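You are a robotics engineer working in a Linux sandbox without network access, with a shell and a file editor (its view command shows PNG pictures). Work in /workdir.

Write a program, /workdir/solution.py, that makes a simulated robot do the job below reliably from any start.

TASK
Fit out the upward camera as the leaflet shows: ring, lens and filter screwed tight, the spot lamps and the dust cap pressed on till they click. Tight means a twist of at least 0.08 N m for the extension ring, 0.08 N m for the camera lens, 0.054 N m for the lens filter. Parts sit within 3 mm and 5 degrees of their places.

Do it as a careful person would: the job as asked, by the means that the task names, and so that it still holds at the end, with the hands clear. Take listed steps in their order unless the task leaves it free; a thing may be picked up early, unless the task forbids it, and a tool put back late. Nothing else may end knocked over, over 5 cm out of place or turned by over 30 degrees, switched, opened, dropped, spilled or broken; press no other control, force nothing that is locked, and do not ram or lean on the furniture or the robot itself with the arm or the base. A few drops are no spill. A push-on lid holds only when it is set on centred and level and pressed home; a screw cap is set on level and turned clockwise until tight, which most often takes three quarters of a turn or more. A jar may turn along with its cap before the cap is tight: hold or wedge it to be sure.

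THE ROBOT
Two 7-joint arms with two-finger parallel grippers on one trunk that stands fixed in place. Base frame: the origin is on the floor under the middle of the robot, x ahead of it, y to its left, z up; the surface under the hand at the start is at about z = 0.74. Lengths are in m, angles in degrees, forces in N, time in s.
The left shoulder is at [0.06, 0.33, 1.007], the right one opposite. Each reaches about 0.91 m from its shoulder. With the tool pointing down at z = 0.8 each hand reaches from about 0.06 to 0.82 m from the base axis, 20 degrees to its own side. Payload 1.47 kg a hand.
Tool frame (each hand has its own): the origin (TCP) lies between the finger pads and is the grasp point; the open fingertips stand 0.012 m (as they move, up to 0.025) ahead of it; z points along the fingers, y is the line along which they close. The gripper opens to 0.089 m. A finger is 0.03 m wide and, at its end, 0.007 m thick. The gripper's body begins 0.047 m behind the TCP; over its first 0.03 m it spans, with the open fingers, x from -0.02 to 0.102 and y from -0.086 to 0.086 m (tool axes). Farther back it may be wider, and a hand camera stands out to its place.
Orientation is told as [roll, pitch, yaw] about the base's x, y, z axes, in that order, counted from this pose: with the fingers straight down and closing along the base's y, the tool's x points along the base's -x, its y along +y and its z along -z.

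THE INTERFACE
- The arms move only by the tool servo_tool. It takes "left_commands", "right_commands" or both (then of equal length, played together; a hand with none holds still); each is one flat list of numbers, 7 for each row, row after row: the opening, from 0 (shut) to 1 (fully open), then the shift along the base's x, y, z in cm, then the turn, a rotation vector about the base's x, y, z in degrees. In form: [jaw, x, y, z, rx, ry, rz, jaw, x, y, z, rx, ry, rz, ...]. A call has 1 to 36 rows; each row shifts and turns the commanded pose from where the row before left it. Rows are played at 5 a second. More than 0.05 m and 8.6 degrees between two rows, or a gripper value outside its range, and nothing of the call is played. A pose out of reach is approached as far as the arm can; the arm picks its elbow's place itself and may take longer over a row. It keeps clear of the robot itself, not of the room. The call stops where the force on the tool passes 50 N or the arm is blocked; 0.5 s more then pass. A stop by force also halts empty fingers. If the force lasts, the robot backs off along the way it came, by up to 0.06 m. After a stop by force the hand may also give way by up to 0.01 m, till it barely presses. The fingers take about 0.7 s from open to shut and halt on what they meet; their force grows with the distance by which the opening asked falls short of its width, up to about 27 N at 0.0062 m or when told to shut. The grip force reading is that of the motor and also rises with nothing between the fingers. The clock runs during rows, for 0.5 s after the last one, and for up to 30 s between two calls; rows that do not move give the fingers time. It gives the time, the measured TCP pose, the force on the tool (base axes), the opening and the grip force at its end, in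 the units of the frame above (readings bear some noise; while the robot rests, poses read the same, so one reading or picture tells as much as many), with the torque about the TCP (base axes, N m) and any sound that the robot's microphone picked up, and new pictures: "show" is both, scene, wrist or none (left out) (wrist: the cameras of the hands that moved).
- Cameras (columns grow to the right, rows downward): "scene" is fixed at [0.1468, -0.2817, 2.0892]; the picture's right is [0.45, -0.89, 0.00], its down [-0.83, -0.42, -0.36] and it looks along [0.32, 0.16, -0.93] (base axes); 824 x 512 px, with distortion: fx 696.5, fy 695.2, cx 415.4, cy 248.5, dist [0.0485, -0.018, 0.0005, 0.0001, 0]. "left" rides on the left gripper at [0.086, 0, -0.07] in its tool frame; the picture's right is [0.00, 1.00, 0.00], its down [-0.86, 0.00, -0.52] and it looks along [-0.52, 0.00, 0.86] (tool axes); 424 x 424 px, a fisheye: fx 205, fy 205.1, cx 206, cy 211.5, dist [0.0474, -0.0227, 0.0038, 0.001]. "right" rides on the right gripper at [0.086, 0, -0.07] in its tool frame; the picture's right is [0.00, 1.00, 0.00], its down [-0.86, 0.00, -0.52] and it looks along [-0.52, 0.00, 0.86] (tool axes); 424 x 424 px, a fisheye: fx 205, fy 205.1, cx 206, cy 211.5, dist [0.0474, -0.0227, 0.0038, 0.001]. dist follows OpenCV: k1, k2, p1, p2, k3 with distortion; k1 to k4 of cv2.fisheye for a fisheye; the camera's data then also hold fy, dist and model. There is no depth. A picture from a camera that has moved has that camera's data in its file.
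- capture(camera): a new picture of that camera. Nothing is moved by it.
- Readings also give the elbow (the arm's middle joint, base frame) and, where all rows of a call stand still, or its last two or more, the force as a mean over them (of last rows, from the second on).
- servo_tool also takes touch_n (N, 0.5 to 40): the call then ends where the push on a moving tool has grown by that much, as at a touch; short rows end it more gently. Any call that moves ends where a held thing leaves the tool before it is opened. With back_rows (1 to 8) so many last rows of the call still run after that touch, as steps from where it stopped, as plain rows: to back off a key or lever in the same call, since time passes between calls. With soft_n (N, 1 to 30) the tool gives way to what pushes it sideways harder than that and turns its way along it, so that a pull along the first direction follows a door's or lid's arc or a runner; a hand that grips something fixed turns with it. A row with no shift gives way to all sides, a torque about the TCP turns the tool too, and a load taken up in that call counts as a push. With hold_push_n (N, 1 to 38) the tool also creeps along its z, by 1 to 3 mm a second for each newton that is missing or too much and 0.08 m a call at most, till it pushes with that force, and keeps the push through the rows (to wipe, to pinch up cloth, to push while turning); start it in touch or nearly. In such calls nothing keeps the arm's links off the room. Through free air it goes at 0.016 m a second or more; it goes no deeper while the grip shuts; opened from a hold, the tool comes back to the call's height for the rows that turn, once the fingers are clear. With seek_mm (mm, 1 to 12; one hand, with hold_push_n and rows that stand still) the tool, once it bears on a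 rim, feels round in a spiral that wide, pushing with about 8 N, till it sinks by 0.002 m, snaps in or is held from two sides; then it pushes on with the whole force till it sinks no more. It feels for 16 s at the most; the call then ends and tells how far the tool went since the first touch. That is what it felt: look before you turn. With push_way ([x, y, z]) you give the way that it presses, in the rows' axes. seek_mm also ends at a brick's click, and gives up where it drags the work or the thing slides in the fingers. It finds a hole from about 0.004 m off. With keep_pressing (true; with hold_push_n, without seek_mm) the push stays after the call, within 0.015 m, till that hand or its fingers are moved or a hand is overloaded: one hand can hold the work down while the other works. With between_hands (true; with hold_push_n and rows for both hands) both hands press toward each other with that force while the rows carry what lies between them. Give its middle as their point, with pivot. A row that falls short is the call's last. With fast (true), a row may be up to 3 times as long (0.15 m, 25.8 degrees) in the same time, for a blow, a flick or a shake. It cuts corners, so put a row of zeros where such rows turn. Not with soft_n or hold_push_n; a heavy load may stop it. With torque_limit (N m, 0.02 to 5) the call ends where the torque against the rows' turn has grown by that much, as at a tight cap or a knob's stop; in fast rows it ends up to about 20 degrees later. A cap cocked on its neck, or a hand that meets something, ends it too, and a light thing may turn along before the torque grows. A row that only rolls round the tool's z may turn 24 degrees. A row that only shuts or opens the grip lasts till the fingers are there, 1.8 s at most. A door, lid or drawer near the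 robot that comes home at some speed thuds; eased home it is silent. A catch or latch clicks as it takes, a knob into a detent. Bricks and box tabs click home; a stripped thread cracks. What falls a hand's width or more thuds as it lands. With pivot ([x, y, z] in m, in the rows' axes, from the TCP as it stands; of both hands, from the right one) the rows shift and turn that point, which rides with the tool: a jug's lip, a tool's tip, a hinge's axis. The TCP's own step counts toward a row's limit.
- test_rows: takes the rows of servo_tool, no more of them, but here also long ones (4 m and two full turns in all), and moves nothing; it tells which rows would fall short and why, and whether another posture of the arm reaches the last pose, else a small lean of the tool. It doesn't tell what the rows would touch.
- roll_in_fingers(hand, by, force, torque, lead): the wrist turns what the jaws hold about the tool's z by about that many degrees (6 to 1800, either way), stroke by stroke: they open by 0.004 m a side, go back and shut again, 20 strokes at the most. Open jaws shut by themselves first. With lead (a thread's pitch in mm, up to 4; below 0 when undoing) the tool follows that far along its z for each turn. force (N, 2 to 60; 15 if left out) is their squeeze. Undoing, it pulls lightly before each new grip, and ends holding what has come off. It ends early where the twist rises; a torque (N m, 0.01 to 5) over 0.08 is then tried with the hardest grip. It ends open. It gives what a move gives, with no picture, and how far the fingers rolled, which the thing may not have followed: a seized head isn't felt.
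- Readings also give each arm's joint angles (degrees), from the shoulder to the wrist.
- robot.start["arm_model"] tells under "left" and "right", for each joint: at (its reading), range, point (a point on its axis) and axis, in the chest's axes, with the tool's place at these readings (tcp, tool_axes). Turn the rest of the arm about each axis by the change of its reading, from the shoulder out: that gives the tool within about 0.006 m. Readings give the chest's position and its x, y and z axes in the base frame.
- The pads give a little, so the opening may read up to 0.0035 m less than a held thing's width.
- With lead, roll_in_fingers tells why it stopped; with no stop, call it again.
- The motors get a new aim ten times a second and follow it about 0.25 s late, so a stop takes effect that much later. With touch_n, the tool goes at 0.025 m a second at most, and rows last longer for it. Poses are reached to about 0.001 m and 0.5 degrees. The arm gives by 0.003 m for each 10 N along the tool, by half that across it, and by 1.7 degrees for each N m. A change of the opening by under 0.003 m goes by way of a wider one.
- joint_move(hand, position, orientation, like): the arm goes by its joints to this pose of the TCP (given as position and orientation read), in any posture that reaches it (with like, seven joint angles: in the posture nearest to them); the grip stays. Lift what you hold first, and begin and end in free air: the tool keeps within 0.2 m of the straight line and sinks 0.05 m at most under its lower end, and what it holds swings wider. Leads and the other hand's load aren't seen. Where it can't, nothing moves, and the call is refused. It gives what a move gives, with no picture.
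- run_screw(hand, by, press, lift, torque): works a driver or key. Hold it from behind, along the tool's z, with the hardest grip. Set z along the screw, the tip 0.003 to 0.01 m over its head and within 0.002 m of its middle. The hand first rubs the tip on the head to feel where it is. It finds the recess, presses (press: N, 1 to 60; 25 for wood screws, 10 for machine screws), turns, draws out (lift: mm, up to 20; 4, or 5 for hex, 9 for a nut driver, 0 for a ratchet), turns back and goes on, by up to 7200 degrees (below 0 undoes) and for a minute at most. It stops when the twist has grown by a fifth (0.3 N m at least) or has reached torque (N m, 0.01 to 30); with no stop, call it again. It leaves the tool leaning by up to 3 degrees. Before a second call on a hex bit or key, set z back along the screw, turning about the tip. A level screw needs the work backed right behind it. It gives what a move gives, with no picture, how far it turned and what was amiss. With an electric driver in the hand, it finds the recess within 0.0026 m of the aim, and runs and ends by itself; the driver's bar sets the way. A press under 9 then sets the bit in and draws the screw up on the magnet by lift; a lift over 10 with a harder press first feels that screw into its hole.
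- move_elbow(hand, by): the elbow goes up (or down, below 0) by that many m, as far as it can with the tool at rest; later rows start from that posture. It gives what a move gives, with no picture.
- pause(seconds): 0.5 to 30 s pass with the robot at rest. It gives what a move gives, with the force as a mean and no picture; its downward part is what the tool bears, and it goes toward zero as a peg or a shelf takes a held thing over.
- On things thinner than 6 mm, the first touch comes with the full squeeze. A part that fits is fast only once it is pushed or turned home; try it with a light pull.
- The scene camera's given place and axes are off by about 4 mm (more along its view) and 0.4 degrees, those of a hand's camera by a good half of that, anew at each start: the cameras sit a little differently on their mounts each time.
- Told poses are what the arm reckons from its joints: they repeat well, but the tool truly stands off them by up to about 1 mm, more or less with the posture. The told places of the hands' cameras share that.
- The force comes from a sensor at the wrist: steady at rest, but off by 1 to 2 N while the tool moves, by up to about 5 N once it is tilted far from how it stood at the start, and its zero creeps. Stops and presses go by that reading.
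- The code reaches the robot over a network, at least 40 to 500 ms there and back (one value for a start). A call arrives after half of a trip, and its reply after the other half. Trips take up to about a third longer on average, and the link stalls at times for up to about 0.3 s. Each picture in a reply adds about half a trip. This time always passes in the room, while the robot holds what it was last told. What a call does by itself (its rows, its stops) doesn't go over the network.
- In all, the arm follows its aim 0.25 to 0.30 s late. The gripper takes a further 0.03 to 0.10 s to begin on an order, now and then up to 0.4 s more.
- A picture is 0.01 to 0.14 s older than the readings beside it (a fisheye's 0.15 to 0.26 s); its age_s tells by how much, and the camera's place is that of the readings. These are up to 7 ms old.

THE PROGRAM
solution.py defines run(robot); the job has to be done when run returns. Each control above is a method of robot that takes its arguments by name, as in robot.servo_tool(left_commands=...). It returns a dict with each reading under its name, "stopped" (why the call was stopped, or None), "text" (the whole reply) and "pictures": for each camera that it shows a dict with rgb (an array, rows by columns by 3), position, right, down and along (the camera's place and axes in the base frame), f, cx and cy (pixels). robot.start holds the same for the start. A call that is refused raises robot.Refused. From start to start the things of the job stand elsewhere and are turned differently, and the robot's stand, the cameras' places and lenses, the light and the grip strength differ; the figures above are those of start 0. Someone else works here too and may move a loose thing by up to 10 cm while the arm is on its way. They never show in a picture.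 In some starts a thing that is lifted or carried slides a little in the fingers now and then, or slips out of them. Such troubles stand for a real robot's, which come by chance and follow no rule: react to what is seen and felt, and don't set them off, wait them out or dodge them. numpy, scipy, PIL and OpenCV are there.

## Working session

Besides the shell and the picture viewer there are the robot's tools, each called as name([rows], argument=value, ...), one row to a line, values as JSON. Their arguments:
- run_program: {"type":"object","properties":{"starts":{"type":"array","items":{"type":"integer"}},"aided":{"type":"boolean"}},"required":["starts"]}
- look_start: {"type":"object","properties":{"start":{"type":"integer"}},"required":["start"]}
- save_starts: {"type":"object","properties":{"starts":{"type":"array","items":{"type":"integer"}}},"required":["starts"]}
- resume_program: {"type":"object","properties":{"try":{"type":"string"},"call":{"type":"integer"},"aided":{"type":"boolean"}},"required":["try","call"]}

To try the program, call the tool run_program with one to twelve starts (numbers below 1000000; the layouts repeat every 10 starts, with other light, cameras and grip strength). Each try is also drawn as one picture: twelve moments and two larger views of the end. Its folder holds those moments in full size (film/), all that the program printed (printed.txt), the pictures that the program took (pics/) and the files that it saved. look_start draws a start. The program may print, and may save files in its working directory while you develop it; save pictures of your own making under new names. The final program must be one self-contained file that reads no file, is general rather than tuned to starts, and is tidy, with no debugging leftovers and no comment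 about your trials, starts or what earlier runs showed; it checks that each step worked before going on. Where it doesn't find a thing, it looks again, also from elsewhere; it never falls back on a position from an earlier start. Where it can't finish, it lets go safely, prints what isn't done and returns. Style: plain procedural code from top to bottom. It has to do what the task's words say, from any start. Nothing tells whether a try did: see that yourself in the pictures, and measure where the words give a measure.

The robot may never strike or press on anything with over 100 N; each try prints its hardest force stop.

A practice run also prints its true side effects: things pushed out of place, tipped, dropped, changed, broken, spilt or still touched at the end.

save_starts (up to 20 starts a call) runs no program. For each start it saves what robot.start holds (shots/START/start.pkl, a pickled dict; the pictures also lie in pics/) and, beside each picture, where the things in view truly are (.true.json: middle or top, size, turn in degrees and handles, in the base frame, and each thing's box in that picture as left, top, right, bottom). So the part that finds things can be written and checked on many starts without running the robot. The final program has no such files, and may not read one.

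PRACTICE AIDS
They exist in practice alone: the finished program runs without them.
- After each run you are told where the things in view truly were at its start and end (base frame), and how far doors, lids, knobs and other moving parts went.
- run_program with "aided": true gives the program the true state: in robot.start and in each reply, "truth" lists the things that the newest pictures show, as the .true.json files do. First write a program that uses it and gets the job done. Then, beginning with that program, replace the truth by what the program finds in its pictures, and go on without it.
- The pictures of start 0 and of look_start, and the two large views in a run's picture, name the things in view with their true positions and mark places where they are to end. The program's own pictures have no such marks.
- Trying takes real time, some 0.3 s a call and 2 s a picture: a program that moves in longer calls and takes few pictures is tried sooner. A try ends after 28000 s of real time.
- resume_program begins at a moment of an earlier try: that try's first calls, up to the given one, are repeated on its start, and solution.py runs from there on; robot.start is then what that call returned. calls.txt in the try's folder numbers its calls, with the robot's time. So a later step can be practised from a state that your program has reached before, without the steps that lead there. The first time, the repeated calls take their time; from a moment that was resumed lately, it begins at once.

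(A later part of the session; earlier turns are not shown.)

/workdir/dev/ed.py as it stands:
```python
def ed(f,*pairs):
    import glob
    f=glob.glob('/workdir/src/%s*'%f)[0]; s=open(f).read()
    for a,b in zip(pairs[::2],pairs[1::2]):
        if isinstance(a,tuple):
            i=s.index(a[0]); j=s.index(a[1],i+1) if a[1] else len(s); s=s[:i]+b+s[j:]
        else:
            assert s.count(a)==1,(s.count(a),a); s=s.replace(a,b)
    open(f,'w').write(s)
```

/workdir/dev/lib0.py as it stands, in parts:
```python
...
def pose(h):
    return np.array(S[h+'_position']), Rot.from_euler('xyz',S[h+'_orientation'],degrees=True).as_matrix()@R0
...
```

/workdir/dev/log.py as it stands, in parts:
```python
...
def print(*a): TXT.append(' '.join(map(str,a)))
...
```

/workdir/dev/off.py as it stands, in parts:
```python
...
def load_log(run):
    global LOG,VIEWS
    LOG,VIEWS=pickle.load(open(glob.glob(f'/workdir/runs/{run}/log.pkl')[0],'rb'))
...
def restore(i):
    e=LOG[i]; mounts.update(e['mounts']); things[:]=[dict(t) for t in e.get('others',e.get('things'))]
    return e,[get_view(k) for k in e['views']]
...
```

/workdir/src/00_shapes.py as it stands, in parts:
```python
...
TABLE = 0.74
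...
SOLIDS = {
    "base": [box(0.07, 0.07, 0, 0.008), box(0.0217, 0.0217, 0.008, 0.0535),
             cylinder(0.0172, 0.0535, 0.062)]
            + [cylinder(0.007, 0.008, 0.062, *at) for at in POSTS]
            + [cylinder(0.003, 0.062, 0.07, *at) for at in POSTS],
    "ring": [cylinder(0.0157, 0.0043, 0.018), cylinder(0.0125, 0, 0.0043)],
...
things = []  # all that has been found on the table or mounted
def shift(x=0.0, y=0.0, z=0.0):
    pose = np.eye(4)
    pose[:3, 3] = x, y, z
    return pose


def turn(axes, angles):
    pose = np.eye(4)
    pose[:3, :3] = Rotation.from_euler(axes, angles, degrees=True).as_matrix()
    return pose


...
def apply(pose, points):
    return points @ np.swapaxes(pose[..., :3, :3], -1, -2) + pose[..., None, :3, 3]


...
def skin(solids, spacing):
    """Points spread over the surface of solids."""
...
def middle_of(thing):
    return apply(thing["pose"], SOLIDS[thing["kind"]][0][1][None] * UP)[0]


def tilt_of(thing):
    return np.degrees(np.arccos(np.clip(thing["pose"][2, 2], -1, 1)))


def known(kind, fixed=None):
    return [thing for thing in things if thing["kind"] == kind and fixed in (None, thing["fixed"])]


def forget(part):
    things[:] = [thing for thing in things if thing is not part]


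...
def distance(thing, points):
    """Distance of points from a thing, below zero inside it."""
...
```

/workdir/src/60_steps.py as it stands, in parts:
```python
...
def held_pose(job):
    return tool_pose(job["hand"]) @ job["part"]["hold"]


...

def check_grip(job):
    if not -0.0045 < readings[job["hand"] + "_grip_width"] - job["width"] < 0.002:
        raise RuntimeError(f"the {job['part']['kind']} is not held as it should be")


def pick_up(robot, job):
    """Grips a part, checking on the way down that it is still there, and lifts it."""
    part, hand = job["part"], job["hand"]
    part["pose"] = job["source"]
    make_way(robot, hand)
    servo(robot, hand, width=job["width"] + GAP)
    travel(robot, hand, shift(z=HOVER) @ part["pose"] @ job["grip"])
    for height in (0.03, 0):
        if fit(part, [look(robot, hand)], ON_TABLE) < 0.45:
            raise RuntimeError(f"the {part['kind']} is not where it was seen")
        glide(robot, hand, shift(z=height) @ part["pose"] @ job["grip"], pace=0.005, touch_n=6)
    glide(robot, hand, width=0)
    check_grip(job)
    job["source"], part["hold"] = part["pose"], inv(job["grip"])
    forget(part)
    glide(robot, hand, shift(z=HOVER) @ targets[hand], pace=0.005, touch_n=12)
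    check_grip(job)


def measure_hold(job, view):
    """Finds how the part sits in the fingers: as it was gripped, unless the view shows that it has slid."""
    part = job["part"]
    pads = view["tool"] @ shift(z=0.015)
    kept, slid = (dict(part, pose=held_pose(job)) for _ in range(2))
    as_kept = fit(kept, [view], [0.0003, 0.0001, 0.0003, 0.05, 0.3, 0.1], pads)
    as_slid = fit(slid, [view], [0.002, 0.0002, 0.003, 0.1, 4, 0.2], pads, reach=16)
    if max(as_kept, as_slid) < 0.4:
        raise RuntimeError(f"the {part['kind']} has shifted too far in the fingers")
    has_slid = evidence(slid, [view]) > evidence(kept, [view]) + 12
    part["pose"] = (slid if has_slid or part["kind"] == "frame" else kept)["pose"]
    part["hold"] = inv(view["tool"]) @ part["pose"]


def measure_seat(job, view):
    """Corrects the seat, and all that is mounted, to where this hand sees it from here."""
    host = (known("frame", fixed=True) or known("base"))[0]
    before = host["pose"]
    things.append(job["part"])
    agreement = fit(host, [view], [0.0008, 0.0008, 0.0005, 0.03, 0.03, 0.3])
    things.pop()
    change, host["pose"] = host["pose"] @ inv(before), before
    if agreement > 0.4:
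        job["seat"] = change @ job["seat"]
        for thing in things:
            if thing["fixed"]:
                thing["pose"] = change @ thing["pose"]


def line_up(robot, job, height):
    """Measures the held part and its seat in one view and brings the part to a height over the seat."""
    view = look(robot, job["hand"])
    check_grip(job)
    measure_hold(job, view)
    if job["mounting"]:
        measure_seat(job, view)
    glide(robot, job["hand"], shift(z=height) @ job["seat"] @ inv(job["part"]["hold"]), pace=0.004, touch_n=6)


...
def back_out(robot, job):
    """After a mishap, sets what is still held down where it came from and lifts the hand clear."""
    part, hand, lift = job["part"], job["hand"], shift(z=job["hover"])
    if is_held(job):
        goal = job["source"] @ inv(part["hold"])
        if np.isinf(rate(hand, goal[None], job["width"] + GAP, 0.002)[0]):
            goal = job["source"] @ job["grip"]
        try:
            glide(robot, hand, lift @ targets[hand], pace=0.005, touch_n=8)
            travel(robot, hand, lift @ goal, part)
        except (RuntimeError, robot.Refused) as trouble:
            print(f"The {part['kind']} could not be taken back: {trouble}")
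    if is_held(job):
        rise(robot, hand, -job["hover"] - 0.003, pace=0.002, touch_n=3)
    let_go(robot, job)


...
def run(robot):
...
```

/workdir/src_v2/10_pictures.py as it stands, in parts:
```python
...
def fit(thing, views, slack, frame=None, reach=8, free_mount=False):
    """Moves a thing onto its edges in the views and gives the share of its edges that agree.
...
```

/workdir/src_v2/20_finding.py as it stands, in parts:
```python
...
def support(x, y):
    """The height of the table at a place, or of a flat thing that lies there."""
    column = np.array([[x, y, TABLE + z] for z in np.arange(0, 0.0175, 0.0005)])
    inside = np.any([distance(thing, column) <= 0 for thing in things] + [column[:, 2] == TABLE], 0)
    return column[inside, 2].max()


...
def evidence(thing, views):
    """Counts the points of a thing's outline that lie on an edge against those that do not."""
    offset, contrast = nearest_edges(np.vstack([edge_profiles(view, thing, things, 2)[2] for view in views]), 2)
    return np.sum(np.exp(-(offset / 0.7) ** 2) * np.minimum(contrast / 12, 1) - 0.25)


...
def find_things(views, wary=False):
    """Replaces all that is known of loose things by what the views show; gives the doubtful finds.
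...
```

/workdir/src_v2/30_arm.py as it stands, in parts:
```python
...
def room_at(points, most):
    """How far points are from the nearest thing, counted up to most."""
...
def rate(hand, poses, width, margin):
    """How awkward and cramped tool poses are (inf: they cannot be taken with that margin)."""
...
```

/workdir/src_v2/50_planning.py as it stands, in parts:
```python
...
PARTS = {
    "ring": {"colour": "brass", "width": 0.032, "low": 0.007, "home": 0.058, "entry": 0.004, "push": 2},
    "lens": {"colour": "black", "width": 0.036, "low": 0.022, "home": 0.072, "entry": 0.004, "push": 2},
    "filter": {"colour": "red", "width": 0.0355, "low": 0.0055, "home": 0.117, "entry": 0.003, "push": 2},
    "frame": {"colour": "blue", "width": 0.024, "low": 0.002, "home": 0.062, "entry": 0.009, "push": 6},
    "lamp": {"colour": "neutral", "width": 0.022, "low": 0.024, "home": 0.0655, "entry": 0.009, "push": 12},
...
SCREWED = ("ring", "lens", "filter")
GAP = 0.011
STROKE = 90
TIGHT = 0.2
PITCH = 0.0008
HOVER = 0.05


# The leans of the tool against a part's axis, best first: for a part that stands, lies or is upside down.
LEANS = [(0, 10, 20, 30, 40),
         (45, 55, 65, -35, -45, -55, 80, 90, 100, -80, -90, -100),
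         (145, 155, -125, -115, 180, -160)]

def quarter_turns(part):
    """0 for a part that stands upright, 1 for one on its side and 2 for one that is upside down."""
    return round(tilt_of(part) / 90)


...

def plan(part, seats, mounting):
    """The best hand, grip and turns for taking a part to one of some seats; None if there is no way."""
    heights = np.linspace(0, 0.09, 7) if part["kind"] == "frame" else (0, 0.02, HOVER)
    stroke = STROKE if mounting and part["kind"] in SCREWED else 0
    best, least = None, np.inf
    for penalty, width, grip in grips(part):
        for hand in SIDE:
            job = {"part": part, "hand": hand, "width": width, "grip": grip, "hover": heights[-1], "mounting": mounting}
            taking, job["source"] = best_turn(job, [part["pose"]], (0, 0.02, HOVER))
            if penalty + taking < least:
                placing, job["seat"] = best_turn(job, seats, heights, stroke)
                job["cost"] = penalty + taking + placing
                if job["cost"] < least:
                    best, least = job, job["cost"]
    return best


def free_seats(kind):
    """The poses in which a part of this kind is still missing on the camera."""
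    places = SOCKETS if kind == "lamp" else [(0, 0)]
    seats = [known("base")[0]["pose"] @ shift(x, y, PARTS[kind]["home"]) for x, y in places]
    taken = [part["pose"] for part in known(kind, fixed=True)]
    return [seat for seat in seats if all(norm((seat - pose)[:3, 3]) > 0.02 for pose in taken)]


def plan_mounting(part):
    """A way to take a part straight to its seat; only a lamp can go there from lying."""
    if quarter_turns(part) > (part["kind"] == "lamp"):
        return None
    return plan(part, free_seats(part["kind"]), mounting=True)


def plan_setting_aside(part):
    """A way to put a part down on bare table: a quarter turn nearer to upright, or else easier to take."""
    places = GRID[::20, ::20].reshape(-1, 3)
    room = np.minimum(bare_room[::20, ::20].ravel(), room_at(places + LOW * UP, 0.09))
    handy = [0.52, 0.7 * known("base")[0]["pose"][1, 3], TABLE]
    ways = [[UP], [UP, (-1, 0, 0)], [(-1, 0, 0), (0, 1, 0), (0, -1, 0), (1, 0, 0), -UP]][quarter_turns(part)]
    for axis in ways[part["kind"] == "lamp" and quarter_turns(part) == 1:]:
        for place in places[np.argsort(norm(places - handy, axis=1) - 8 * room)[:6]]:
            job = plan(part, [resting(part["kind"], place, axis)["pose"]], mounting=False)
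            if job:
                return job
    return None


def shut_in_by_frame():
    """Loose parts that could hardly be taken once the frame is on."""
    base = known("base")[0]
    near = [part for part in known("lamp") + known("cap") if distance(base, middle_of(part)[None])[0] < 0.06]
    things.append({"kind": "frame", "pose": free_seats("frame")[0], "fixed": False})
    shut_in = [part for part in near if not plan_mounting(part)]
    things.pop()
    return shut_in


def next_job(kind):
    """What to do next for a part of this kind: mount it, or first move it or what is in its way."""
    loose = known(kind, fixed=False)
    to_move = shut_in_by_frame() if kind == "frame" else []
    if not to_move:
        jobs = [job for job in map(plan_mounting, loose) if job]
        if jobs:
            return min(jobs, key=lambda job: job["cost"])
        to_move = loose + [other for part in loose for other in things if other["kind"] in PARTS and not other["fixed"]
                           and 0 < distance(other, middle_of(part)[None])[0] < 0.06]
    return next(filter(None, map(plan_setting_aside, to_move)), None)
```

```bash
cd /workdir && python - <<'E'
exec(open('dev/ed.py').read())
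import re
for f in ('src/50_planning.py','src/60_steps.py'):
    s=open(f).read(); s=s.replace('job["width"] + GAP, 0.002','job["opening"], job["margin"]').replace('job["width"] + GAP','job["opening"]'); open(f,'w').write(s)
ed('50','GAP = 0.011\n','',
'''HOVER = 0.05


''','''HOVER = 0.05

# How much wider than a part the fingers open, and the room that the hand keeps round itself.
ROOMY = {"gap": 0.011, "margin": 0.002}
NARROW = {"gap": 0.006, "margin": 0.0008}

''',
'def plan(part, seats, mounting):','def plan(part, seats, space, mounting):',
'''            job = {"part": part, "hand": hand, "width": width, "grip": grip, "hover": heights[-1], "mounting": mounting}
''','''            job = {"part": part, "hand": hand, "grip": grip, "width": width, "opening": width + space["gap"],
                   "margin": space["margin"], "hover": heights[-1], "mounting": mounting}
''',
'def plan_mounting(part):','def plan_mounting(part, space):',
'free_seats(part["kind"]), mounting=True)','free_seats(part["kind"]), space, mounting=True)',
'def plan_setting_aside(part):','def plan_setting_aside(part, space):',
'["pose"]], mounting=False)','["pose"]], space, mounting=False)',
'if not plan_mounting(part)]','if not plan_mounting(part, ROOMY)]',
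('def next_job(',None),'''def next_job(kind):
    """What to do next for a part of this kind: mount it, or first move it or what is in its way."""
    loose = known(kind, fixed=False)
    shut_in = shut_in_by_frame() if kind == "frame" else []
    in_the_way = [other for part in shut_in or loose for other in things if other["kind"] in PARTS
                  and not other["fixed"] and 0 < distance(other, middle_of(part)[None])[0] < 0.06]
    for space in (ROOMY, NARROW):
        jobs = [] if shut_in else [plan_mounting(part, space) for part in loose]
        if any(jobs):
            return min(filter(None, jobs), key=lambda job: job["cost"])
        for part in (shut_in or loose) + in_the_way:
            job = plan_setting_aside(part, space)
            if job:
                return job
    return None


''')
ed('60',('def measure_hold(','def measure_seat('),'''def measure_hold(job, view):
    """Finds how the part sits in the fingers: as it was gripped, unless the view clearly shows that it has slid."""
    part, expected = job["part"], held_pose(job)
    pads = view["tool"] @ shift(z=0.015)
    trials = [(0, 0, [0.0003, 0.0001, 0.0003, 0.05, 0.3, 0.1], 0)] * (part["kind"] != "frame")
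    trials += [(slide, angle, [0.002, 0.0002, 0.003, 0.1, 4, 0.2], 12 + 1000 * slide + abs(angle) / 3)
               for slide in (0, 0.007) for angle in (0, -12, 12, -24, 24)]
    most = -np.inf
    for slide, angle, slack, doubt in trials:
        trial = dict(part, pose=pads @ shift(z=slide) @ turn("y", angle) @ inv(pads) @ expected)
        if fit(trial, [view], slack, pads, reach=16) > 0.4 and evidence(trial, [view]) - doubt > most:
            part["pose"], most = trial["pose"], evidence(trial, [view]) - doubt
    if np.isinf(most):
        raise RuntimeError(f"the {part['kind']} cannot be made out in the fingers")
    part["hold"] = inv(view["tool"]) @ part["pose"]


def check_hold(job):
    """Makes sure that a part which has slid is still held well, and that the hand has room at the seat."""
    hold = job["part"]["hold"]
    swivel = np.degrees(Rotation.from_matrix((hold @ job["grip"])[:3, :3]).magnitude())
    if swivel > 15 or not can_take(job, job["seat"] @ inv(hold)):
        raise RuntimeError(f"the {job['part']['kind']} has shifted too far in the fingers")


'''),
'''    if job["mounting"]:
        measure_seat(job, view)
''','''    if job["mounting"]:
        measure_seat(job, view)
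    check_hold(job)
''',
'''def check_grip(job):''','''def can_take(job, pose):
    return np.isfinite(rate(job["hand"], pose[None], job["opening"], 0.0001)[0])


def check_grip(job):''',
'if np.isinf(rate(hand, goal[None], job["opening"], job["margin"])[0]):','if not can_take(job, goal):')
E
awk 'length>120' src/*.py; grep -n GAP src/*.py
cat > dev/u10.py <<'E'
exec(open('dev/off.py').read())
from multiprocessing import Pool
cv2.setNumThreads(1)
N={'ring':'extension ring','lens':'camera lens','filter':'lens filter','frame':'lamp frame','lamp':'spot lamp','cap':'dust cap'}
def one(run):
    load_log(run); prev=-9; out=[]
    for i,e in enumerate(LOG):
        if e['what']=='fit' and len(e['a'])>1 and e['a'][0][0]<.001:
            first=i-prev>3; prev=i
            if not first: continue
            e,vs=restore(i); v=vs[0]; k=e['thing']['kind']; p0=e['thing']['pose']; g=inv(p0)@v['tool']; lean=round(np.degrees(np.arctan2(g[0,2],-g[2,2]))/5)*5
            mid=[0,0,skin(SOLIDS[k],.01)[:,2].max()/2,1]; c=(p0@mid)[:3]
            t=[t for t in v['truth'] or [] if t['name']==N[k] and norm(t['centre']-c)<.03]
            if not t: continue
            job=dict(hand=v['hand'],part=dict(e['thing'],hold=inv(g))); t0=time.process_time()
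            try: measure_hold(job,v)
            except RuntimeError as x: print(run,i,k,lean,x); continue
            p=job['part']['pose']; out.append((run,i,k,lean,norm(t[0]['centre']-c)*1e3,norm(t[0]['centre']-(p@mid)[:3])*1e3,t[0]['tilt'],tilt_of(job['part']),time.process_time()-t0))
    return out
runs=[r.split('/')[1] for p in sys.argv[1:] for r in sorted(glob.glob(f'runs/{p}/log.pkl'))]
R=sum(Pool(2).map(one,runs,1),[]); print(len(R),'mean err before %.2f after %.2f cpu %.1f'%tuple(np.mean([(r[4],r[5],r[8]) for r in R],0)))
for r in R:
    if max(r[4],r[5])>3.2 or abs(r[6]-r[7])>3.5: print('%s #%d %s %d: err %.1f -> %.1f, tilt true %d est %.0f'%r[:8])
E
OMP_NUM_THREADS=1 timeout 570 python dev/u10.py '024*' '028*' '031*' '035*'
```

```text
src/50_planning.py:15:GAP = 0.011
src/50_planning.py:65:    cost = rate(job["hand"], tools, job["width"] + GAP, 0.002).max(0) + 20 * np.abs(tools[0, ..., 2, 1])
src/60_steps.py:21:    servo(robot, hand, width=job["width"] + GAP)
src/60_steps.py:133:        glide(robot, hand, width=job["width"] + GAP)
src/60_steps.py:155:    servo(robot, job["hand"], width=job["width"] + GAP)
src/60_steps.py:193:        if np.isinf(rate(hand, goal[None], job["width"] + GAP, 0.002)[0]):
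215 mean err before 1.38 after 1.21 cpu 0.1
024_start44 #24 filter 0: err 3.1 -> 3.2, tilt true 2 est 0
024_start46 #37 frame 30: err 5.1 -> 0.8, tilt true 6 est 6
024_start46 #73 lamp 100: err 9.2 -> 1.8, tilt true 80 est 81
028_start60 #140 cap -125: err 5.1 -> 0.6, tilt true 89 est 90
028_start62 #24 ring 10: err 7.5 -> 7.2, tilt true 90 est 0
028_start63 #62 frame 30: err 3.6 -> 0.7, tilt true 4 est 4
028_start63 #80 lamp 10: err 9.3 -> 2.7, tilt true 1 est 1
028_start63 #89 lamp -45: err 3.5 -> 3.1, tilt true 1 est 0
028_start63 #112 cap -115: err 1.5 -> 1.6, tilt true 95 est 90
028_start63 #133 cap 55: err 1.6 -> 1.7, tilt true 180 est 0
028_start63 #147 cap -115: err 1.8 -> 3.5, tilt true 90 est 95
028_start63 #156 cap 65: err 1.3 -> 1.8, tilt true 180 est 5
028_start65 #22 ring 20: err 6.7 -> 6.4, tilt true 155 est 0
028_start65 #44 ring 10: err 5.1 -> 5.4, tilt true 163 est 7
031_start70 #72 lamp 40: err 4.2 -> 4.1, tilt true 2 est 0
031_start72 #72 lamp -45: err 3.3 -> 1.0, tilt true 3 est 2
035_start83 #35 filter 0: err 0.7 -> 1.2, tilt true 0 est 4
035_start83 #95 lamp 10: err 5.1 -> 0.7, tilt true 1 est 2
035_start83 #115 lamp -45: err 2.3 -> 2.1, tilt true 4 est 0
035_start83 #124 lamp -45: err 11.9 -> 11.8, tilt true 28 est 0  File "<stdin>", line 81
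    'if np.isinf(rate(hand, goal[None], job["opening"], job["margin"])[0]):','if not can_take(job, goal):')
                                                                                                          ^
SyntaxError: unmatched ')'
```

```bash
cd /workdir && python - <<'E'
exec(open('dev/ed.py').read())
for f in ('src/50_planning.py','src/60_steps.py'):
    s=open(f).read(); s=s.replace('job["width"] + GAP, 0.002','job["opening"], job["margin"]').replace('job["width"] + GAP','job["opening"]'); open(f,'w').write(s)
ed('50','GAP = 0.011\n','',
'''HOVER = 0.05


''','''HOVER = 0.05

# How much wider than a part the fingers open, and the room that the hand keeps round itself.
ROOMY = {"gap": 0.011, "margin": 0.002}
NARROW = {"gap": 0.006, "margin": 0.0008}

''',
'def plan(part, seats, mounting):','def plan(part, seats, space, mounting):',
'''            job = {"part": part, "hand": hand, "width": width, "grip": grip, "hover": heights[-1], "mounting": mounting}
''','''            job = {"part": part, "hand": hand, "grip": grip, "width": width, "opening": width + space["gap"],
                   "margin": space["margin"], "hover": heights[-1], "mounting": mounting}
''',
'def plan_mounting(part):','def plan_mounting(part, space):',
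'free_seats(part["kind"]), mounting=True)','free_seats(part["kind"]), space, mounting=True)',
'def plan_setting_aside(part):','def plan_setting_aside(part, space):',
'["pose"]], mounting=False)','["pose"]], space, mounting=False)',
'if not plan_mounting(part)]','if not plan_mounting(part, ROOMY)]',
('def next_job(',None),'''def next_job(kind):
    """What to do next for a part of this kind: mount it, or first move it or what is in its way."""
    loose = known(kind, fixed=False)
    shut_in = shut_in_by_frame() if kind == "frame" else []
    in_the_way = [other for part in shut_in or loose for other in things if other["kind"] in PARTS
                  and not other["fixed"] and 0 < distance(other, middle_of(part)[None])[0] < 0.06]
    for space in (ROOMY, NARROW):
        jobs = [] if shut_in else [plan_mounting(part, space) for part in loose]
        if any(jobs):
            return min(filter(None, jobs), key=lambda job: job["cost"])
        for part in (shut_in or loose) + in_the_way:
            job = plan_setting_aside(part, space)
            if job:
                return job
    return None


''')
ed('60',('def measure_hold(','def measure_seat('),'''def measure_hold(job, view):
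    """Finds how the part sits in the fingers: as it was gripped, unless the view clearly shows that it has slid."""
    part, expected = job["part"], held_pose(job)
    pads = view["tool"] @ shift(z=0.015)
    trials = [(0, 0, [0.0003, 0.0001, 0.0003, 0.05, 0.3, 0.1], 0)] * (part["kind"] != "frame")
    trials += [(slide, angle, [0.002, 0.0002, 0.003, 0.1, 4, 0.2], 12 + 1000 * slide + abs(angle) / 3)
               for slide in (0, 0.007) for angle in (0, -12, 12, -24, 24)]
    most = -np.inf
    for slide, angle, slack, doubt in trials:
        trial = dict(part, pose=pads @ shift(z=slide) @ turn("y", angle) @ inv(pads) @ expected)
        if fit(trial, [view], slack, pads, reach=16) > 0.4 and evidence(trial, [view]) - doubt > most:
            part["pose"], most = trial["pose"], evidence(trial, [view]) - doubt
    if np.isinf(most):
        raise RuntimeError(f"the {part['kind']} cannot be made out in the fingers")
    part["hold"] = inv(view["tool"]) @ part["pose"]


def check_hold(job):
    """Makes sure that a part which has slid is still held well, and that the hand has room at the seat."""
    hold = job["part"]["hold"]
    swivel = np.degrees(Rotation.from_matrix((hold @ job["grip"])[:3, :3]).magnitude())
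    if swivel > 15 or not can_take(job, job["seat"] @ inv(hold)):
        raise RuntimeError(f"the {job['part']['kind']} has shifted too far in the fingers")


''',
'''    if job["mounting"]:
        measure_seat(job, view)
''','''    if job["mounting"]:
        measure_seat(job, view)
    check_hold(job)
''',
'''def check_grip(job):''','''def can_take(job, pose):
    return np.isfinite(rate(job["hand"], pose[None], job["opening"], 0.0001)[0])


def check_grip(job):''',
'if np.isinf(rate(hand, goal[None], job["opening"], job["margin"])[0]):','if not can_take(job, goal):')
E
awk 'length>120' src/*.py; grep -n GAP src/*.py
OMP_NUM_THREADS=1 timeout 570 python dev/u10.py '024*' '028*' '031*' '035*'
```

```text
215 mean err before 1.38 after 1.14 cpu 0.3
024_start44 #24 filter 0: err 3.1 -> 3.2, tilt true 2 est 0
024_start46 #37 frame 30: err 5.1 -> 0.8, tilt true 6 est 6
024_start46 #73 lamp 100: err 9.2 -> 1.8, tilt true 80 est 81
024_start53 #24 filter 0: err 0.7 -> 0.8, tilt true 0 est 4
028_start60 #140 cap -125: err 5.1 -> 0.6, tilt true 89 est 90
028_start62 #24 ring 10: err 7.5 -> 5.5, tilt true 90 est 1
028_start63 #62 frame 30: err 3.6 -> 0.7, tilt true 4 est 4
028_start63 #71 lamp 0: err 1.1 -> 1.4, tilt true 0 est 5
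028_start63 #80 lamp 10: err 9.3 -> 0.9, tilt true 1 est 0
028_start63 #89 lamp -45: err 3.5 -> 3.1, tilt true 1 est 0
028_start63 #112 cap -115: err 1.5 -> 1.6, tilt true 95 est 90
028_start63 #133 cap 55: err 1.6 -> 1.7, tilt true 180 est 0
028_start63 #147 cap -115: err 1.8 -> 3.5, tilt true 90 est 95
028_start63 #156 cap 65: err 1.3 -> 1.8, tilt true 180 est 5
028_start65 #22 ring 20: err 6.7 -> 6.4, tilt true 155 est 0
028_start65 #44 ring 10: err 5.1 -> 3.0, tilt true 163 est 15
031_start70 #72 lamp 40: err 4.2 -> 4.1, tilt true 2 est 0
031_start72 #72 lamp -45: err 3.3 -> 1.0, tilt true 3 est 2
035_start83 #35 filter 0: err 0.7 -> 1.2, tilt true 0 est 4
035_start83 #95 lamp 10: err 5.1 -> 0.7, tilt true 1 est 2
035_start83 #124 lamp -45: err 11.9 -> 3.3, tilt true 28 est 27
```

```bash
cd /workdir && cat > dev/u11.py <<'E'
exec(open('dev/off.py').read())
from multiprocessing import Pool
cv2.setNumThreads(1)
load_log('035_start85'); e,vs=restore(54); find_things(vs)
t0=time.process_time(); j=next_job('frame'); print(j and (j['part']['kind'],j['hand'],j['opening'],j['cost'],j['mounting']),time.process_time()-t0)
lamp=j['part']; forget(lamp); base=known('base')[0]; keep=things[:]
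def one(k):
    rng=np.random.default_rng(k); things[:]=keep
    while True:
        x,y=base['pose'][:2,3]+rng.uniform(-.1,.1,2); t=dict(lamp,pose=shift(x,y,support(x,y)))
        if room_at(apply(t['pose'],skin(SOLIDS['lamp'][:1],.003)),.01).min()>.0003: break
    things.append(t); t0=time.process_time(); j=next_job('frame')
    return np.round((np.r_[x,y]-base['pose'][:2,3])*1000).astype(int).tolist(), j and (j['part']['kind'],round(j['opening']-j['width'],3)), round(time.process_time()-t0)
R=Pool(2).map(one,range(60),1)
import collections
print(collections.Counter(r[1] for r in R)); print([r for r in R if not r[1] or r[1][1]<.01])
E
OMP_NUM_THREADS=1 timeout 570 python dev/u11.py
```

```text
('lamp', 'left', 0.027999999999999997, np.float64(9.136582134984163), False) 10.838176487000002
Counter({('frame', 0.011): 28, ('lamp', 0.011): 24, None: 7, ('lamp', 0.006): 1})
[([27, -46], None, 16), ([20, 46], None, 16), ([-20, 43], None, 18), ([-34, -19], None, 18), ([35, -5], None, 17), ([-45, 24], ('lamp', 0.006), 11), ([3, 39], None, 17), ([37, -6], None, 16)]
```

```bash
cd /workdir && python - <<'E'
exec(open('dev/ed.py').read())
ed('50',('def shut_in_by_frame(',None),'''def is_beside(part, other):
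    return 0 < distance(other, middle_of(part)[None])[0] < 0.06


def will_be_shut_in(part):
    """Whether a loose part could hardly be taken once the parts that come before it are on."""
    present, earlier = things[:], list(PARTS)[:list(PARTS).index(part["kind"])]
    things.extend([{"kind": kind, "pose": seat, "fixed": False} for kind in earlier for seat in free_seats(kind)])
    shut_in = is_beside(part, known("base")[0]) and not plan_mounting(part, ROOMY)
    things[:] = present
    return shut_in


def possible_jobs(kind):
    """What may be done next, best first: save a part from being shut in, mount one, or make room for that."""
    wanted = known(kind, fixed=False)
    loose = [part for part in things if part["kind"] in PARTS and not part["fixed"]]
    for part in loose:
        if part["kind"] != kind and will_be_shut_in(part):
            yield plan_setting_aside(part, ROOMY) or plan_setting_aside(part, NARROW)
    for space in (ROOMY, NARROW):
        jobs = [plan_mounting(part, space) for part in wanted]
        yield from sorted(filter(None, jobs), key=lambda job: job["cost"])
        for part in wanted + [other for other in loose if any(is_beside(part, other) for part in wanted)]:
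            yield plan_setting_aside(part, space)


def next_job(kind):
    return next(filter(None, possible_jobs(kind)), None)


''')
E
awk 'length>120' src/*.py; sed -i "s/restore(54)/restore(3)/; s/next_job('frame')/next_job('ring')/g" dev/u11.py; OMP_NUM_THREADS=1 timeout 570 python dev/u11.py
```

```text
('lamp', 'right', 0.033, np.float64(5.591096644743402), False) 4.665119593
Counter({('lamp', 0.011): 30, ('ring', 0.011): 28, ('lamp', 0.006): 2})
[([20, 46], ('lamp', 0.006), 10), ([-20, 43], ('lamp', 0.006), 14)]
```

```bash
cd /workdir && cat > dev/u12.py <<'E'
exec(open('dev/off.py').read())
from multiprocessing import Pool
cv2.setNumThreads(1)
def one(run):
    load_log(run); i=[i for i,e in enumerate(LOG) if e['what']=='find' and any(t['fixed'] for t in e['things'])][0]
    e,vs=restore(i); find_things(vs); start=[dict(t) for t in things]; rng=np.random.default_rng(int(run[-2:])); out=[]
    assert not any(map(is_missing,PARTS)),run
    for n in range(int(sys.argv[1])):
        things[:]=[dict(t) for t in start]; parts=[t for t in things if t['kind'] in PARTS]; t=parts[n%9]; forget(t)
        if t['pose'][2,3]>TABLE+.003 and not quarter_turns(t): t['pose']=shift(z=TABLE-t['pose'][2,3])@t['pose']
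        for _ in range(300):
            a=rng.uniform(0,6.28); r=rng.uniform(.04,.1); m=middle_of(t)
            u=dict(t,pose=shift(m[0]+r*np.cos(a),m[1]+r*np.sin(a))@turn('z',rng.uniform(-30,30))@shift(-m[0],-m[1])@t['pose'])
            if room_at(apply(u['pose'],skin(SOLIDS[t['kind']],.004)),.05).min()>.01: break
        else: continue
        k=t['kind']
        for kk in list(PARTS)[:list(PARTS).index(k)+1]:
            for o in known(kk,False):
                S=free_seats(kk); o.update(pose=S[rng.integers(len(S))],fixed=True)
        things.append(u); steps=[]
        for _ in range(4):
            j=next_job(k); steps.append(j and ('M' if j['mounting'] else 'a')+('n' if j['margin']<.002 else ''))
            if not j or j['mounting']: break
            j['part']['pose']=j['seat']
        out.append((run[-2:],k+'~'*quarter_turns(t),np.round(middle_of(u)[:2],2).tolist() if len(steps)==1 else '',tuple(steps)))
    return out
R=sum(Pool(2).map(one,['024_start4%d'%i for i in (0,1,3,4,5,6,7,8,9)]+['028_start62'],1),[])
import collections
print(collections.Counter(r[3] for r in R)); print([r for r in R if not r[3][-1] or r[3][-1][0]!='M'])
E
OMP_NUM_THREADS=1 timeout 575 python dev/u12.py 27
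```

```text
(no output)
```

```bash
cd /workdir && OMP_NUM_THREADS=1 python dev/u12.py 18
```

```text
Counter({('M',): 160, ('a', 'M'): 19, (None,): 1})
[('40', 'lamp', [0.94, -0.23], (None,))]
```

```bash
cd /workdir && cat src/*.py > solution.py && python -c "import solution" && cp solution.py final_v3.py && rm -rf src_v3 && cp -r src src_v3 && awk 'length>120' solution.py; wc -l solution.py; python - <<'E'
import ast,re,builtins,symtable
s=open('/workdir/solution.py').read()
import solution
def walk(t):
    for x in t.get_symbols():
        if x.is_global() and x.is_referenced() and not hasattr(solution,x.get_name()) and not hasattr(builtins,x.get_name()): print('undefined',t.get_name(),x.get_name())
    for c in t.get_children(): walk(c)
walk(symtable.symtable(s,'s','exec'))
for n in dir(solution):
    if not n.startswith('__') and len(re.findall(r'\b'+n+r'\b',s))<2: print('unused',n)
E
```

```text
1324 solution.py
undefined top at
undefined top x
undefined top y
unused run
```

run_program(starts=[120,121,122,123,124,125,126,127,128,129])

```text
start 120: the program ran to its end; ended at 998 s after 516 calls; force stops 0; side effects: none; picture: runs/036_start120/film.png
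truly, at the start (base frame, m): lamp frame middle [0.462, -0.18, 0.746], turned -20.0 degrees; extension ring middle [0.742, -0.029, 0.749], turned -44.0 degrees; camera lens middle [0.689, 0.286, 0.764], turned 95.0 degrees; lens filter middle [0.6, -0.071, 0.747], turned -26.0 degrees; spot lamp middle [0.707, 0.101, 0.763], turned -127.0 degrees; spot lamp middle [0.609, -0.128, 0.763], turned -30.0 degrees; spot lamp middle [0.608, -0.267, 0.763], turned 162.0 degrees; spot lamp middle [0.885, -0.24, 0.763], turned -51.0 degrees; dust cap middle [0.436, 0.166, 0.746], turned 111.0 degrees; lamp holder middle [0.73, -0.2, 0.748], turned -90.0 degrees
truly, at the end (base frame, m): lamp frame middle [0.59, 0.04, 0.808], turned 0.0 degrees; extension ring middle [0.59, 0.04, 0.807], turned 1.0 degrees; camera lens middle [0.59, 0.04, 0.836], turned 110.0 degrees; spot lamp middle [0.642, 0.04, 0.829], turned -130.0 degrees; spot lamp middle [0.538, 0.04, 0.829], turned -31.0 degrees; spot lamp middle [0.59, 0.092, 0.829], turned -115.0 degrees; spot lamp middle [0.59, -0.012, 0.829], turned 9.0 degrees; dust cap middle [0.59, 0.04, 0.873], turned 111.0 degrees

start 121: the program ran to its end; ended at 1017 s after 496 calls; force stops 0; side effects: none; picture: runs/036_start121/film.png
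truly, at the start (base frame, m): lamp frame middle [0.705, 0.318, 0.746], turned 9.0 degrees; extension ring middle [0.711, -0.209, 0.749], turned 107.0 degrees; camera lens middle [0.635, -0.242, 0.764], turned 127.0 degrees; lens filter middle [0.566, 0.009, 0.747], turned 143.0 degrees; spot lamp middle [0.693, -0.105, 0.763], turned -86.0 degrees; spot lamp middle [0.713, 0.13, 0.763], turned -51.0 degrees; spot lamp middle [0.68, 0.191, 0.763], turned 77.0 degrees; spot lamp middle [0.561, 0.112, 0.763], turned 54.0 degrees; dust cap middle [0.726, -0.39, 0.746], turned -1.0 degrees; leaflet middle [0.416, -0.018, 0.873], turned 88.0 degrees; lamp holder middle [0.57, 0.25, 0.748], turned 90.0 degrees; black antistatic tote middle [0.39, -0.42, 0.767], turned 87.0 degrees; price list book middle [0.39, 0.43, 0.748], turned 94.0 degrees
truly, at the end (base frame, m): lamp frame middle [0.71, 0.01, 0.808], turned 0.0 degrees; extension ring middle [0.71, 0.01, 0.807], turned 167.0 degrees; camera lens middle [0.71, 0.01, 0.836], turned -173.0 degrees; lens filter middle [0.71, 0.01, 0.865], turned 143.0 degrees; spot lamp middle [0.762, 0.01, 0.829], turned -101.0 degrees; spot lamp middle [0.71, 0.062, 0.829], turned -111.0 degrees; spot lamp middle [0.658, 0.01, 0.829], turned 78.0 degrees; spot lamp middle [0.71, -0.042, 0.829], turned 99.0 degrees; dust cap middle [0.71, 0.01, 0.873], turned 29.0 degrees; black antistatic tote middle [0.39, -0.42, 0.767], turned 87.0 degrees; price list book middle [0.39, 0.43, 0.748], turned 94.0 degrees

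start 122: the program ran to its end; ended at 1457 s after 673 calls; force stops 0; side effects: none; picture: runs/036_start122/film.png
truly, at the start (base frame, m): lamp frame middle [0.616, -0.308, 0.746], turned -178.0 degrees; extension ring middle [0.679, 0.122, 0.749], turned 92.0 degrees; camera lens middle [0.673, 0.264, 0.764], turned 58.0 degrees; lens filter middle [0.62, 0.132, 0.747], turned -74.0 degrees; spot lamp middle [0.749, 0.067, 0.763], turned 153.0 degrees; spot lamp middle [0.714, -0.271, 0.763], turned -116.0 degrees; spot lamp middle [0.669, -0.118, 0.763], turned -92.0 degrees; spot lamp middle [0.807, -0.031, 0.763], turned -147.0 degrees; dust cap middle [0.753, 0.138, 0.746], turned -49.0 degrees
truly, at the end (base frame, m): lamp frame middle [0.64, -0.01, 0.808], turned -90.0 degrees; extension ring middle [0.64, -0.01, 0.807], turned 122.0 degrees; camera lens middle [0.64, -0.01, 0.836], turned 73.0 degrees; spot lamp middle [0.692, -0.01, 0.829], turned 154.0 degrees; spot lamp middle [0.64, 0.042, 0.829], turned -156.0 degrees; spot lamp middle [0.588, -0.01, 0.829], turned -138.0 degrees; spot lamp middle [0.64, -0.062, 0.829], turned -72.0 degrees; dust cap middle [0.64, -0.01, 0.873], turned -64.0 degrees
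The frame needs another attempt: the right arm was stopped: stopped (right hand): the held thing left the tool; the commanded pose is now the measured one

start 123: the program ran to its end; ended at 866 s after 510 calls; force stops 0; side effects: none; picture: runs/036_start123/film.png
truly, at the start (base frame, m): lamp frame middle [0.48, -0.533, 0.746], turned -7.0 degrees; extension ring middle [0.449, -0.404, 0.749], turned -88.0 degrees; camera lens middle [0.55, -0.088, 0.764], turned -67.0 degrees; lens filter middle [0.694, -0.358, 0.747], turned 56.0 degrees; spot lamp middle [0.583, -0.678, 0.763], turned 119.0 degrees; spot lamp middle [0.696, -0.665, 0.751], turned -86.0 degrees; spot lamp middle [0.65, -0.519, 0.751], turned -75.0 degrees; spot lamp middle [0.665, -0.728, 0.763], turned -107.0 degrees; dust cap middle [0.687, -0.048, 0.746], turned 109.0 degrees
truly, at the end (base frame, m): lamp frame middle [0.59, -0.36, 0.808], turned 0.0 degrees; extension ring middle [0.59, -0.36, 0.807], turned -29.0 degrees; camera lens middle [0.59, -0.36, 0.836], turned -52.0 degrees; lens filter middle [0.59, -0.36, 0.865], turned 101.0 degrees; spot lamp middle [0.642, -0.36, 0.829], turned 150.0 degrees; spot lamp middle [0.59, -0.412, 0.829], turned 165.0 degrees; spot lamp middle [0.59, -0.308, 0.829], turned 40.0 degrees; spot lamp middle [0.538, -0.36, 0.829], turned -78.0 degrees; dust cap middle [0.59, -0.36, 0.873], turned 79.0 degrees

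start 124: the program ran to its end; ended at 1047 s after 627 calls; force stops 0; side effects: none; picture: runs/036_start124/film.png
truly, at the start (base frame, m): lamp frame middle [0.539, -0.153, 0.746], turned -102.0 degrees; extension ring middle [0.637, 0.336, 0.749], turned 177.0 degrees; camera lens middle [0.62, 0.267, 0.764], turned -138.0 degrees; lens filter middle [0.757, 0.268, 0.747], turned 36.0 degrees; spot lamp middle [0.753, 0.084, 0.763], turned 41.0 degrees; spot lamp middle [0.715, 0.187, 0.763], turned 76.0 degrees; spot lamp middle [0.724, -0.2, 0.763], turned -95.0 degrees; spot lamp middle [0.713, -0.02, 0.763], turned 35.0 degrees; dust cap middle [0.543, 0.19, 0.746], turned -126.0 degrees
truly, at the end (base frame, m): lamp frame middle [0.64, 0.09, 0.808], turned -90.0 degrees; extension ring middle [0.64, 0.09, 0.807], turned -169.0 degrees; camera lens middle [0.64, 0.09, 0.836], turned -133.0 degrees; spot lamp middle [0.64, 0.038, 0.829], turned -19.0 degrees; spot lamp middle [0.692, 0.09, 0.829], turned 47.0 degrees; spot lamp middle [0.588, 0.09, 0.829], turned -95.0 degrees; spot lamp middle [0.64, 0.142, 0.829], turned -25.0 degrees; dust cap middle [0.64, 0.09, 0.873], turned -65.0 degrees
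The lens needs another attempt: the lens is not where it was seen
The lamp needs another attempt: the lamp is not where it was seen

start 125: the program ran to its end; ended at 1036 s after 580 calls; force stops 0; side effects: none; picture: runs/036_start125/film.png
truly, at the start (base frame, m): lamp frame middle [0.511, -0.122, 0.746], turned 175.0 degrees; extension ring middle [0.719, 0.168, 0.749], turned 71.0 degrees; camera lens middle [0.642, 0.181, 0.764], turned 113.0 degrees; lens filter middle [0.519, 0.162, 0.747], turned 153.0 degrees; spot lamp middle [0.541, 0.027, 0.771], turned 154.0 degrees; spot lamp middle [0.753, -0.018, 0.763], turned 105.0 degrees; spot lamp middle [0.635, -0.212, 0.751], turned -84.0 degrees; spot lamp middle [0.656, -0.282, 0.763], turned 53.0 degrees; dust cap middle [0.388, 0.166, 0.746], turned 168.0 degrees; lamp holder middle [0.682, -0.144, 0.748], turned -84.0 degrees
truly, at the end (base frame, m): lamp frame middle [0.59, 0.04, 0.808], turned 180.0 degrees; extension ring middle [0.59, 0.04, 0.807], turned 101.0 degrees; camera lens middle [0.59, 0.04, 0.836], turned 134.0 degrees; spot lamp middle [0.642, 0.04, 0.829], turned -176.0 degrees; spot lamp middle [0.59, 0.092, 0.829], turned 166.0 degrees; spot lamp middle [0.59, -0.012, 0.829], turned -61.0 degrees; spot lamp middle [0.538, 0.04, 0.829], turned 68.0 degrees; dust cap middle [0.59, 0.04, 0.873], turned 168.0 degrees
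The lens needs another attempt: the lens is not where it was seen

start 126: the program ran to its end; ended at 1377 s after 707 calls; force stops 0; side effects: none; picture: runs/036_start126/film.png
truly, at the start (base frame, m): lamp frame middle [0.486, -0.167, 0.746], turned 63.0 degrees; extension ring middle [0.598, 0.342, 0.749], turned -15.0 degrees; camera lens middle [0.67, 0.308, 0.764], turned 7.0 degrees; lens filter middle [0.712, 0.218, 0.747], turned -122.0 degrees; spot lamp middle [0.757, -0.159, 0.751], turned -106.0 degrees; spot lamp middle [0.724, -0.047, 0.763], turned 62.0 degrees; spot lamp middle [0.629, -0.326, 0.763], turned -143.0 degrees; spot lamp middle [0.7, 0.088, 0.763], turned -127.0 degrees; dust cap middle [0.565, 0.164, 0.746], turned 159.0 degrees; lamp holder middle [0.701, -0.167, 0.748], turned -92.0 degrees
truly, at the end (base frame, m): lamp frame middle [0.59, 0.04, 0.808], turned 90.0 degrees; extension ring middle [0.59, 0.04, 0.807], turned 25.0 degrees; camera lens middle [0.59, 0.04, 0.836], turned 22.0 degrees; lens filter middle [0.59, 0.04, 0.865], turned -92.0 degrees; spot lamp middle [0.59, -0.012, 0.829], turned -16.0 degrees; spot lamp middle [0.59, 0.092, 0.829], turned 107.0 degrees; spot lamp middle [0.538, 0.04, 0.829], turned -128.0 degrees; spot lamp middle [0.642, 0.04, 0.829], turned -128.0 degrees; dust cap middle [0.59, 0.04, 0.873], turned 114.0 degrees
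The ring needs another attempt: the left arm was stopped: stopped (left hand): the held thing left the tool; the commanded pose is now the measured one
The frame needs another attempt: the left arm was stopped: stopped (left hand): the held thing left the tool; the commanded pose is now the measured one

start 127: the program ran to its end; ended at 1114 s after 574 calls; force stops 0; side effects: none; picture: runs/036_start127/film.png
truly, at the start (base frame, m): lamp frame middle [0.504, -0.218, 0.746], turned 2.0 degrees; extension ring middle [0.657, 0.181, 0.749], turned -65.0 degrees; camera lens middle [0.6, 0.256, 0.764], turned -18.0 degrees; lens filter middle [0.728, 0.028, 0.747], turned -118.0 degrees; spot lamp middle [0.492, 0.12, 0.763], turned -47.0 degrees; spot lamp middle [0.676, -0.319, 0.763], turned 178.0 degrees; spot lamp middle [0.661, -0.089, 0.763], turned -124.0 degrees; spot lamp middle [0.649, -0.189, 0.763], turned -100.0 degrees; dust cap middle [0.441, 0.056, 0.746], turned 98.0 degrees
truly, at the end (base frame, m): lamp frame middle [0.59, 0.04, 0.808], turned 90.0 degrees; extension ring middle [0.59, 0.04, 0.807], turned 8.0 degrees; camera lens middle [0.59, 0.04, 0.836], turned 11.0 degrees; spot lamp middle [0.642, 0.04, 0.829], turned -47.0 degrees; spot lamp middle [0.538, 0.04, 0.829], turned -167.0 degrees; spot lamp middle [0.59, 0.092, 0.829], turned -65.0 degrees; spot lamp middle [0.59, -0.012, 0.829], turned -40.0 degrees; dust cap middle [0.59, 0.04, 0.873], turned 113.0 degrees
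The ring needs another attempt: the ring is not where it was seen

start 128: the program ran to its end; ended at 959 s after 527 calls; force stops 0; side effects: none; picture: runs/036_start128/film.png
truly, at the start (base frame, m): lamp frame middle [0.538, -0.253, 0.746], turned -74.0 degrees; extension ring middle [0.68, 0.13, 0.749], turned 88.0 degrees; camera lens middle [0.641, 0.201, 0.764], turned 170.0 degrees; lens filter middle [0.721, 0.061, 0.747], turned 176.0 degrees; spot lamp middle [0.732, 0.177, 0.763], turned 144.0 degrees; spot lamp middle [0.581, -0.088, 0.763], turned -14.0 degrees; spot lamp middle [0.662, -0.129, 0.763], turned 157.0 degrees; spot lamp middle [0.516, -0.092, 0.763], turned -114.0 degrees; dust cap middle [0.529, 0.227, 0.746], turned 43.0 degrees; lamp holder middle [0.73, -0.2, 0.748], turned -90.0 degrees
truly, at the end (base frame, m): lamp frame middle [0.59, 0.04, 0.808], turned -90.0 degrees; extension ring middle [0.59, 0.04, 0.807], turned 89.0 degrees; camera lens middle [0.59, 0.04, 0.836], turned -159.0 degrees; spot lamp middle [0.59, -0.012, 0.829], turned 114.0 degrees; spot lamp middle [0.538, 0.04, 0.829], turned 16.0 degrees; spot lamp middle [0.59, 0.092, 0.829], turned -143.0 degrees; spot lamp middle [0.642, 0.04, 0.829], turned -83.0 degrees; dust cap middle [0.59, 0.04, 0.873], turned 28.0 degrees

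start 129: the program ran to its end; ended at 938 s after 541 calls; force stops 0; side effects: none; picture: runs/036_start129/film.png
truly, at the start (base frame, m): lamp frame middle [0.403, -0.221, 0.746], turned 95.0 degrees; extension ring middle [0.648, 0.277, 0.749], turned -149.0 degrees; camera lens middle [0.668, 0.058, 0.764], turned 133.0 degrees; lens filter middle [0.742, 0.125, 0.747], turned -178.0 degrees; spot lamp middle [0.686, -0.161, 0.763], turned 87.0 degrees; spot lamp middle [0.761, -0.437, 0.763], turned -24.0 degrees; spot lamp middle [0.638, -0.271, 0.763], turned -54.0 degrees; spot lamp middle [0.664, -0.053, 0.763], turned 36.0 degrees; dust cap middle [0.547, 0.171, 0.746], turned 54.0 degrees
truly, at the end (base frame, m): lamp frame middle [0.59, -0.06, 0.808], turned 90.0 degrees; extension ring middle [0.59, -0.06, 0.807], turned -133.0 degrees; camera lens middle [0.59, -0.06, 0.836], turned 179.0 degrees; spot lamp middle [0.538, -0.06, 0.829], turned 87.0 degrees; spot lamp middle [0.59, -0.112, 0.829], turned 66.0 degrees; spot lamp middle [0.59, -0.008, 0.829], turned 31.0 degrees; spot lamp middle [0.642, -0.06, 0.829], turned 51.0 degrees; dust cap middle [0.59, -0.06, 0.873], turned 39.0 degrees
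```

```bash
cd /workdir && cat > dev/fin.py <<'E'
import sys,glob,cv2,numpy as np
rows=[[],[]]
for run in sorted(glob.glob('runs/'+sys.argv[1])):
    pics=sorted(glob.glob(run+'/pics/*.png'),key=lambda p:int(p.split('/')[-1].split('_')[0]))
    for r,k in zip(rows,(-6,-1)):
        im=cv2.resize(cv2.imread(pics[k])[60:360,56:356],(250,250),interpolation=cv2.INTER_AREA); cv2.putText(im,run[-3:],(3,16),0,.6,(255,0,255),2); r.append(im)
n=len(rows[0])//2
cv2.imwrite('/tmp/v.png',np.vstack([np.hstack(r[i:i+n]) for i in (0,n) for r in rows]))
E
python dev/fin.py '036*'
```

```text
(no output)
```

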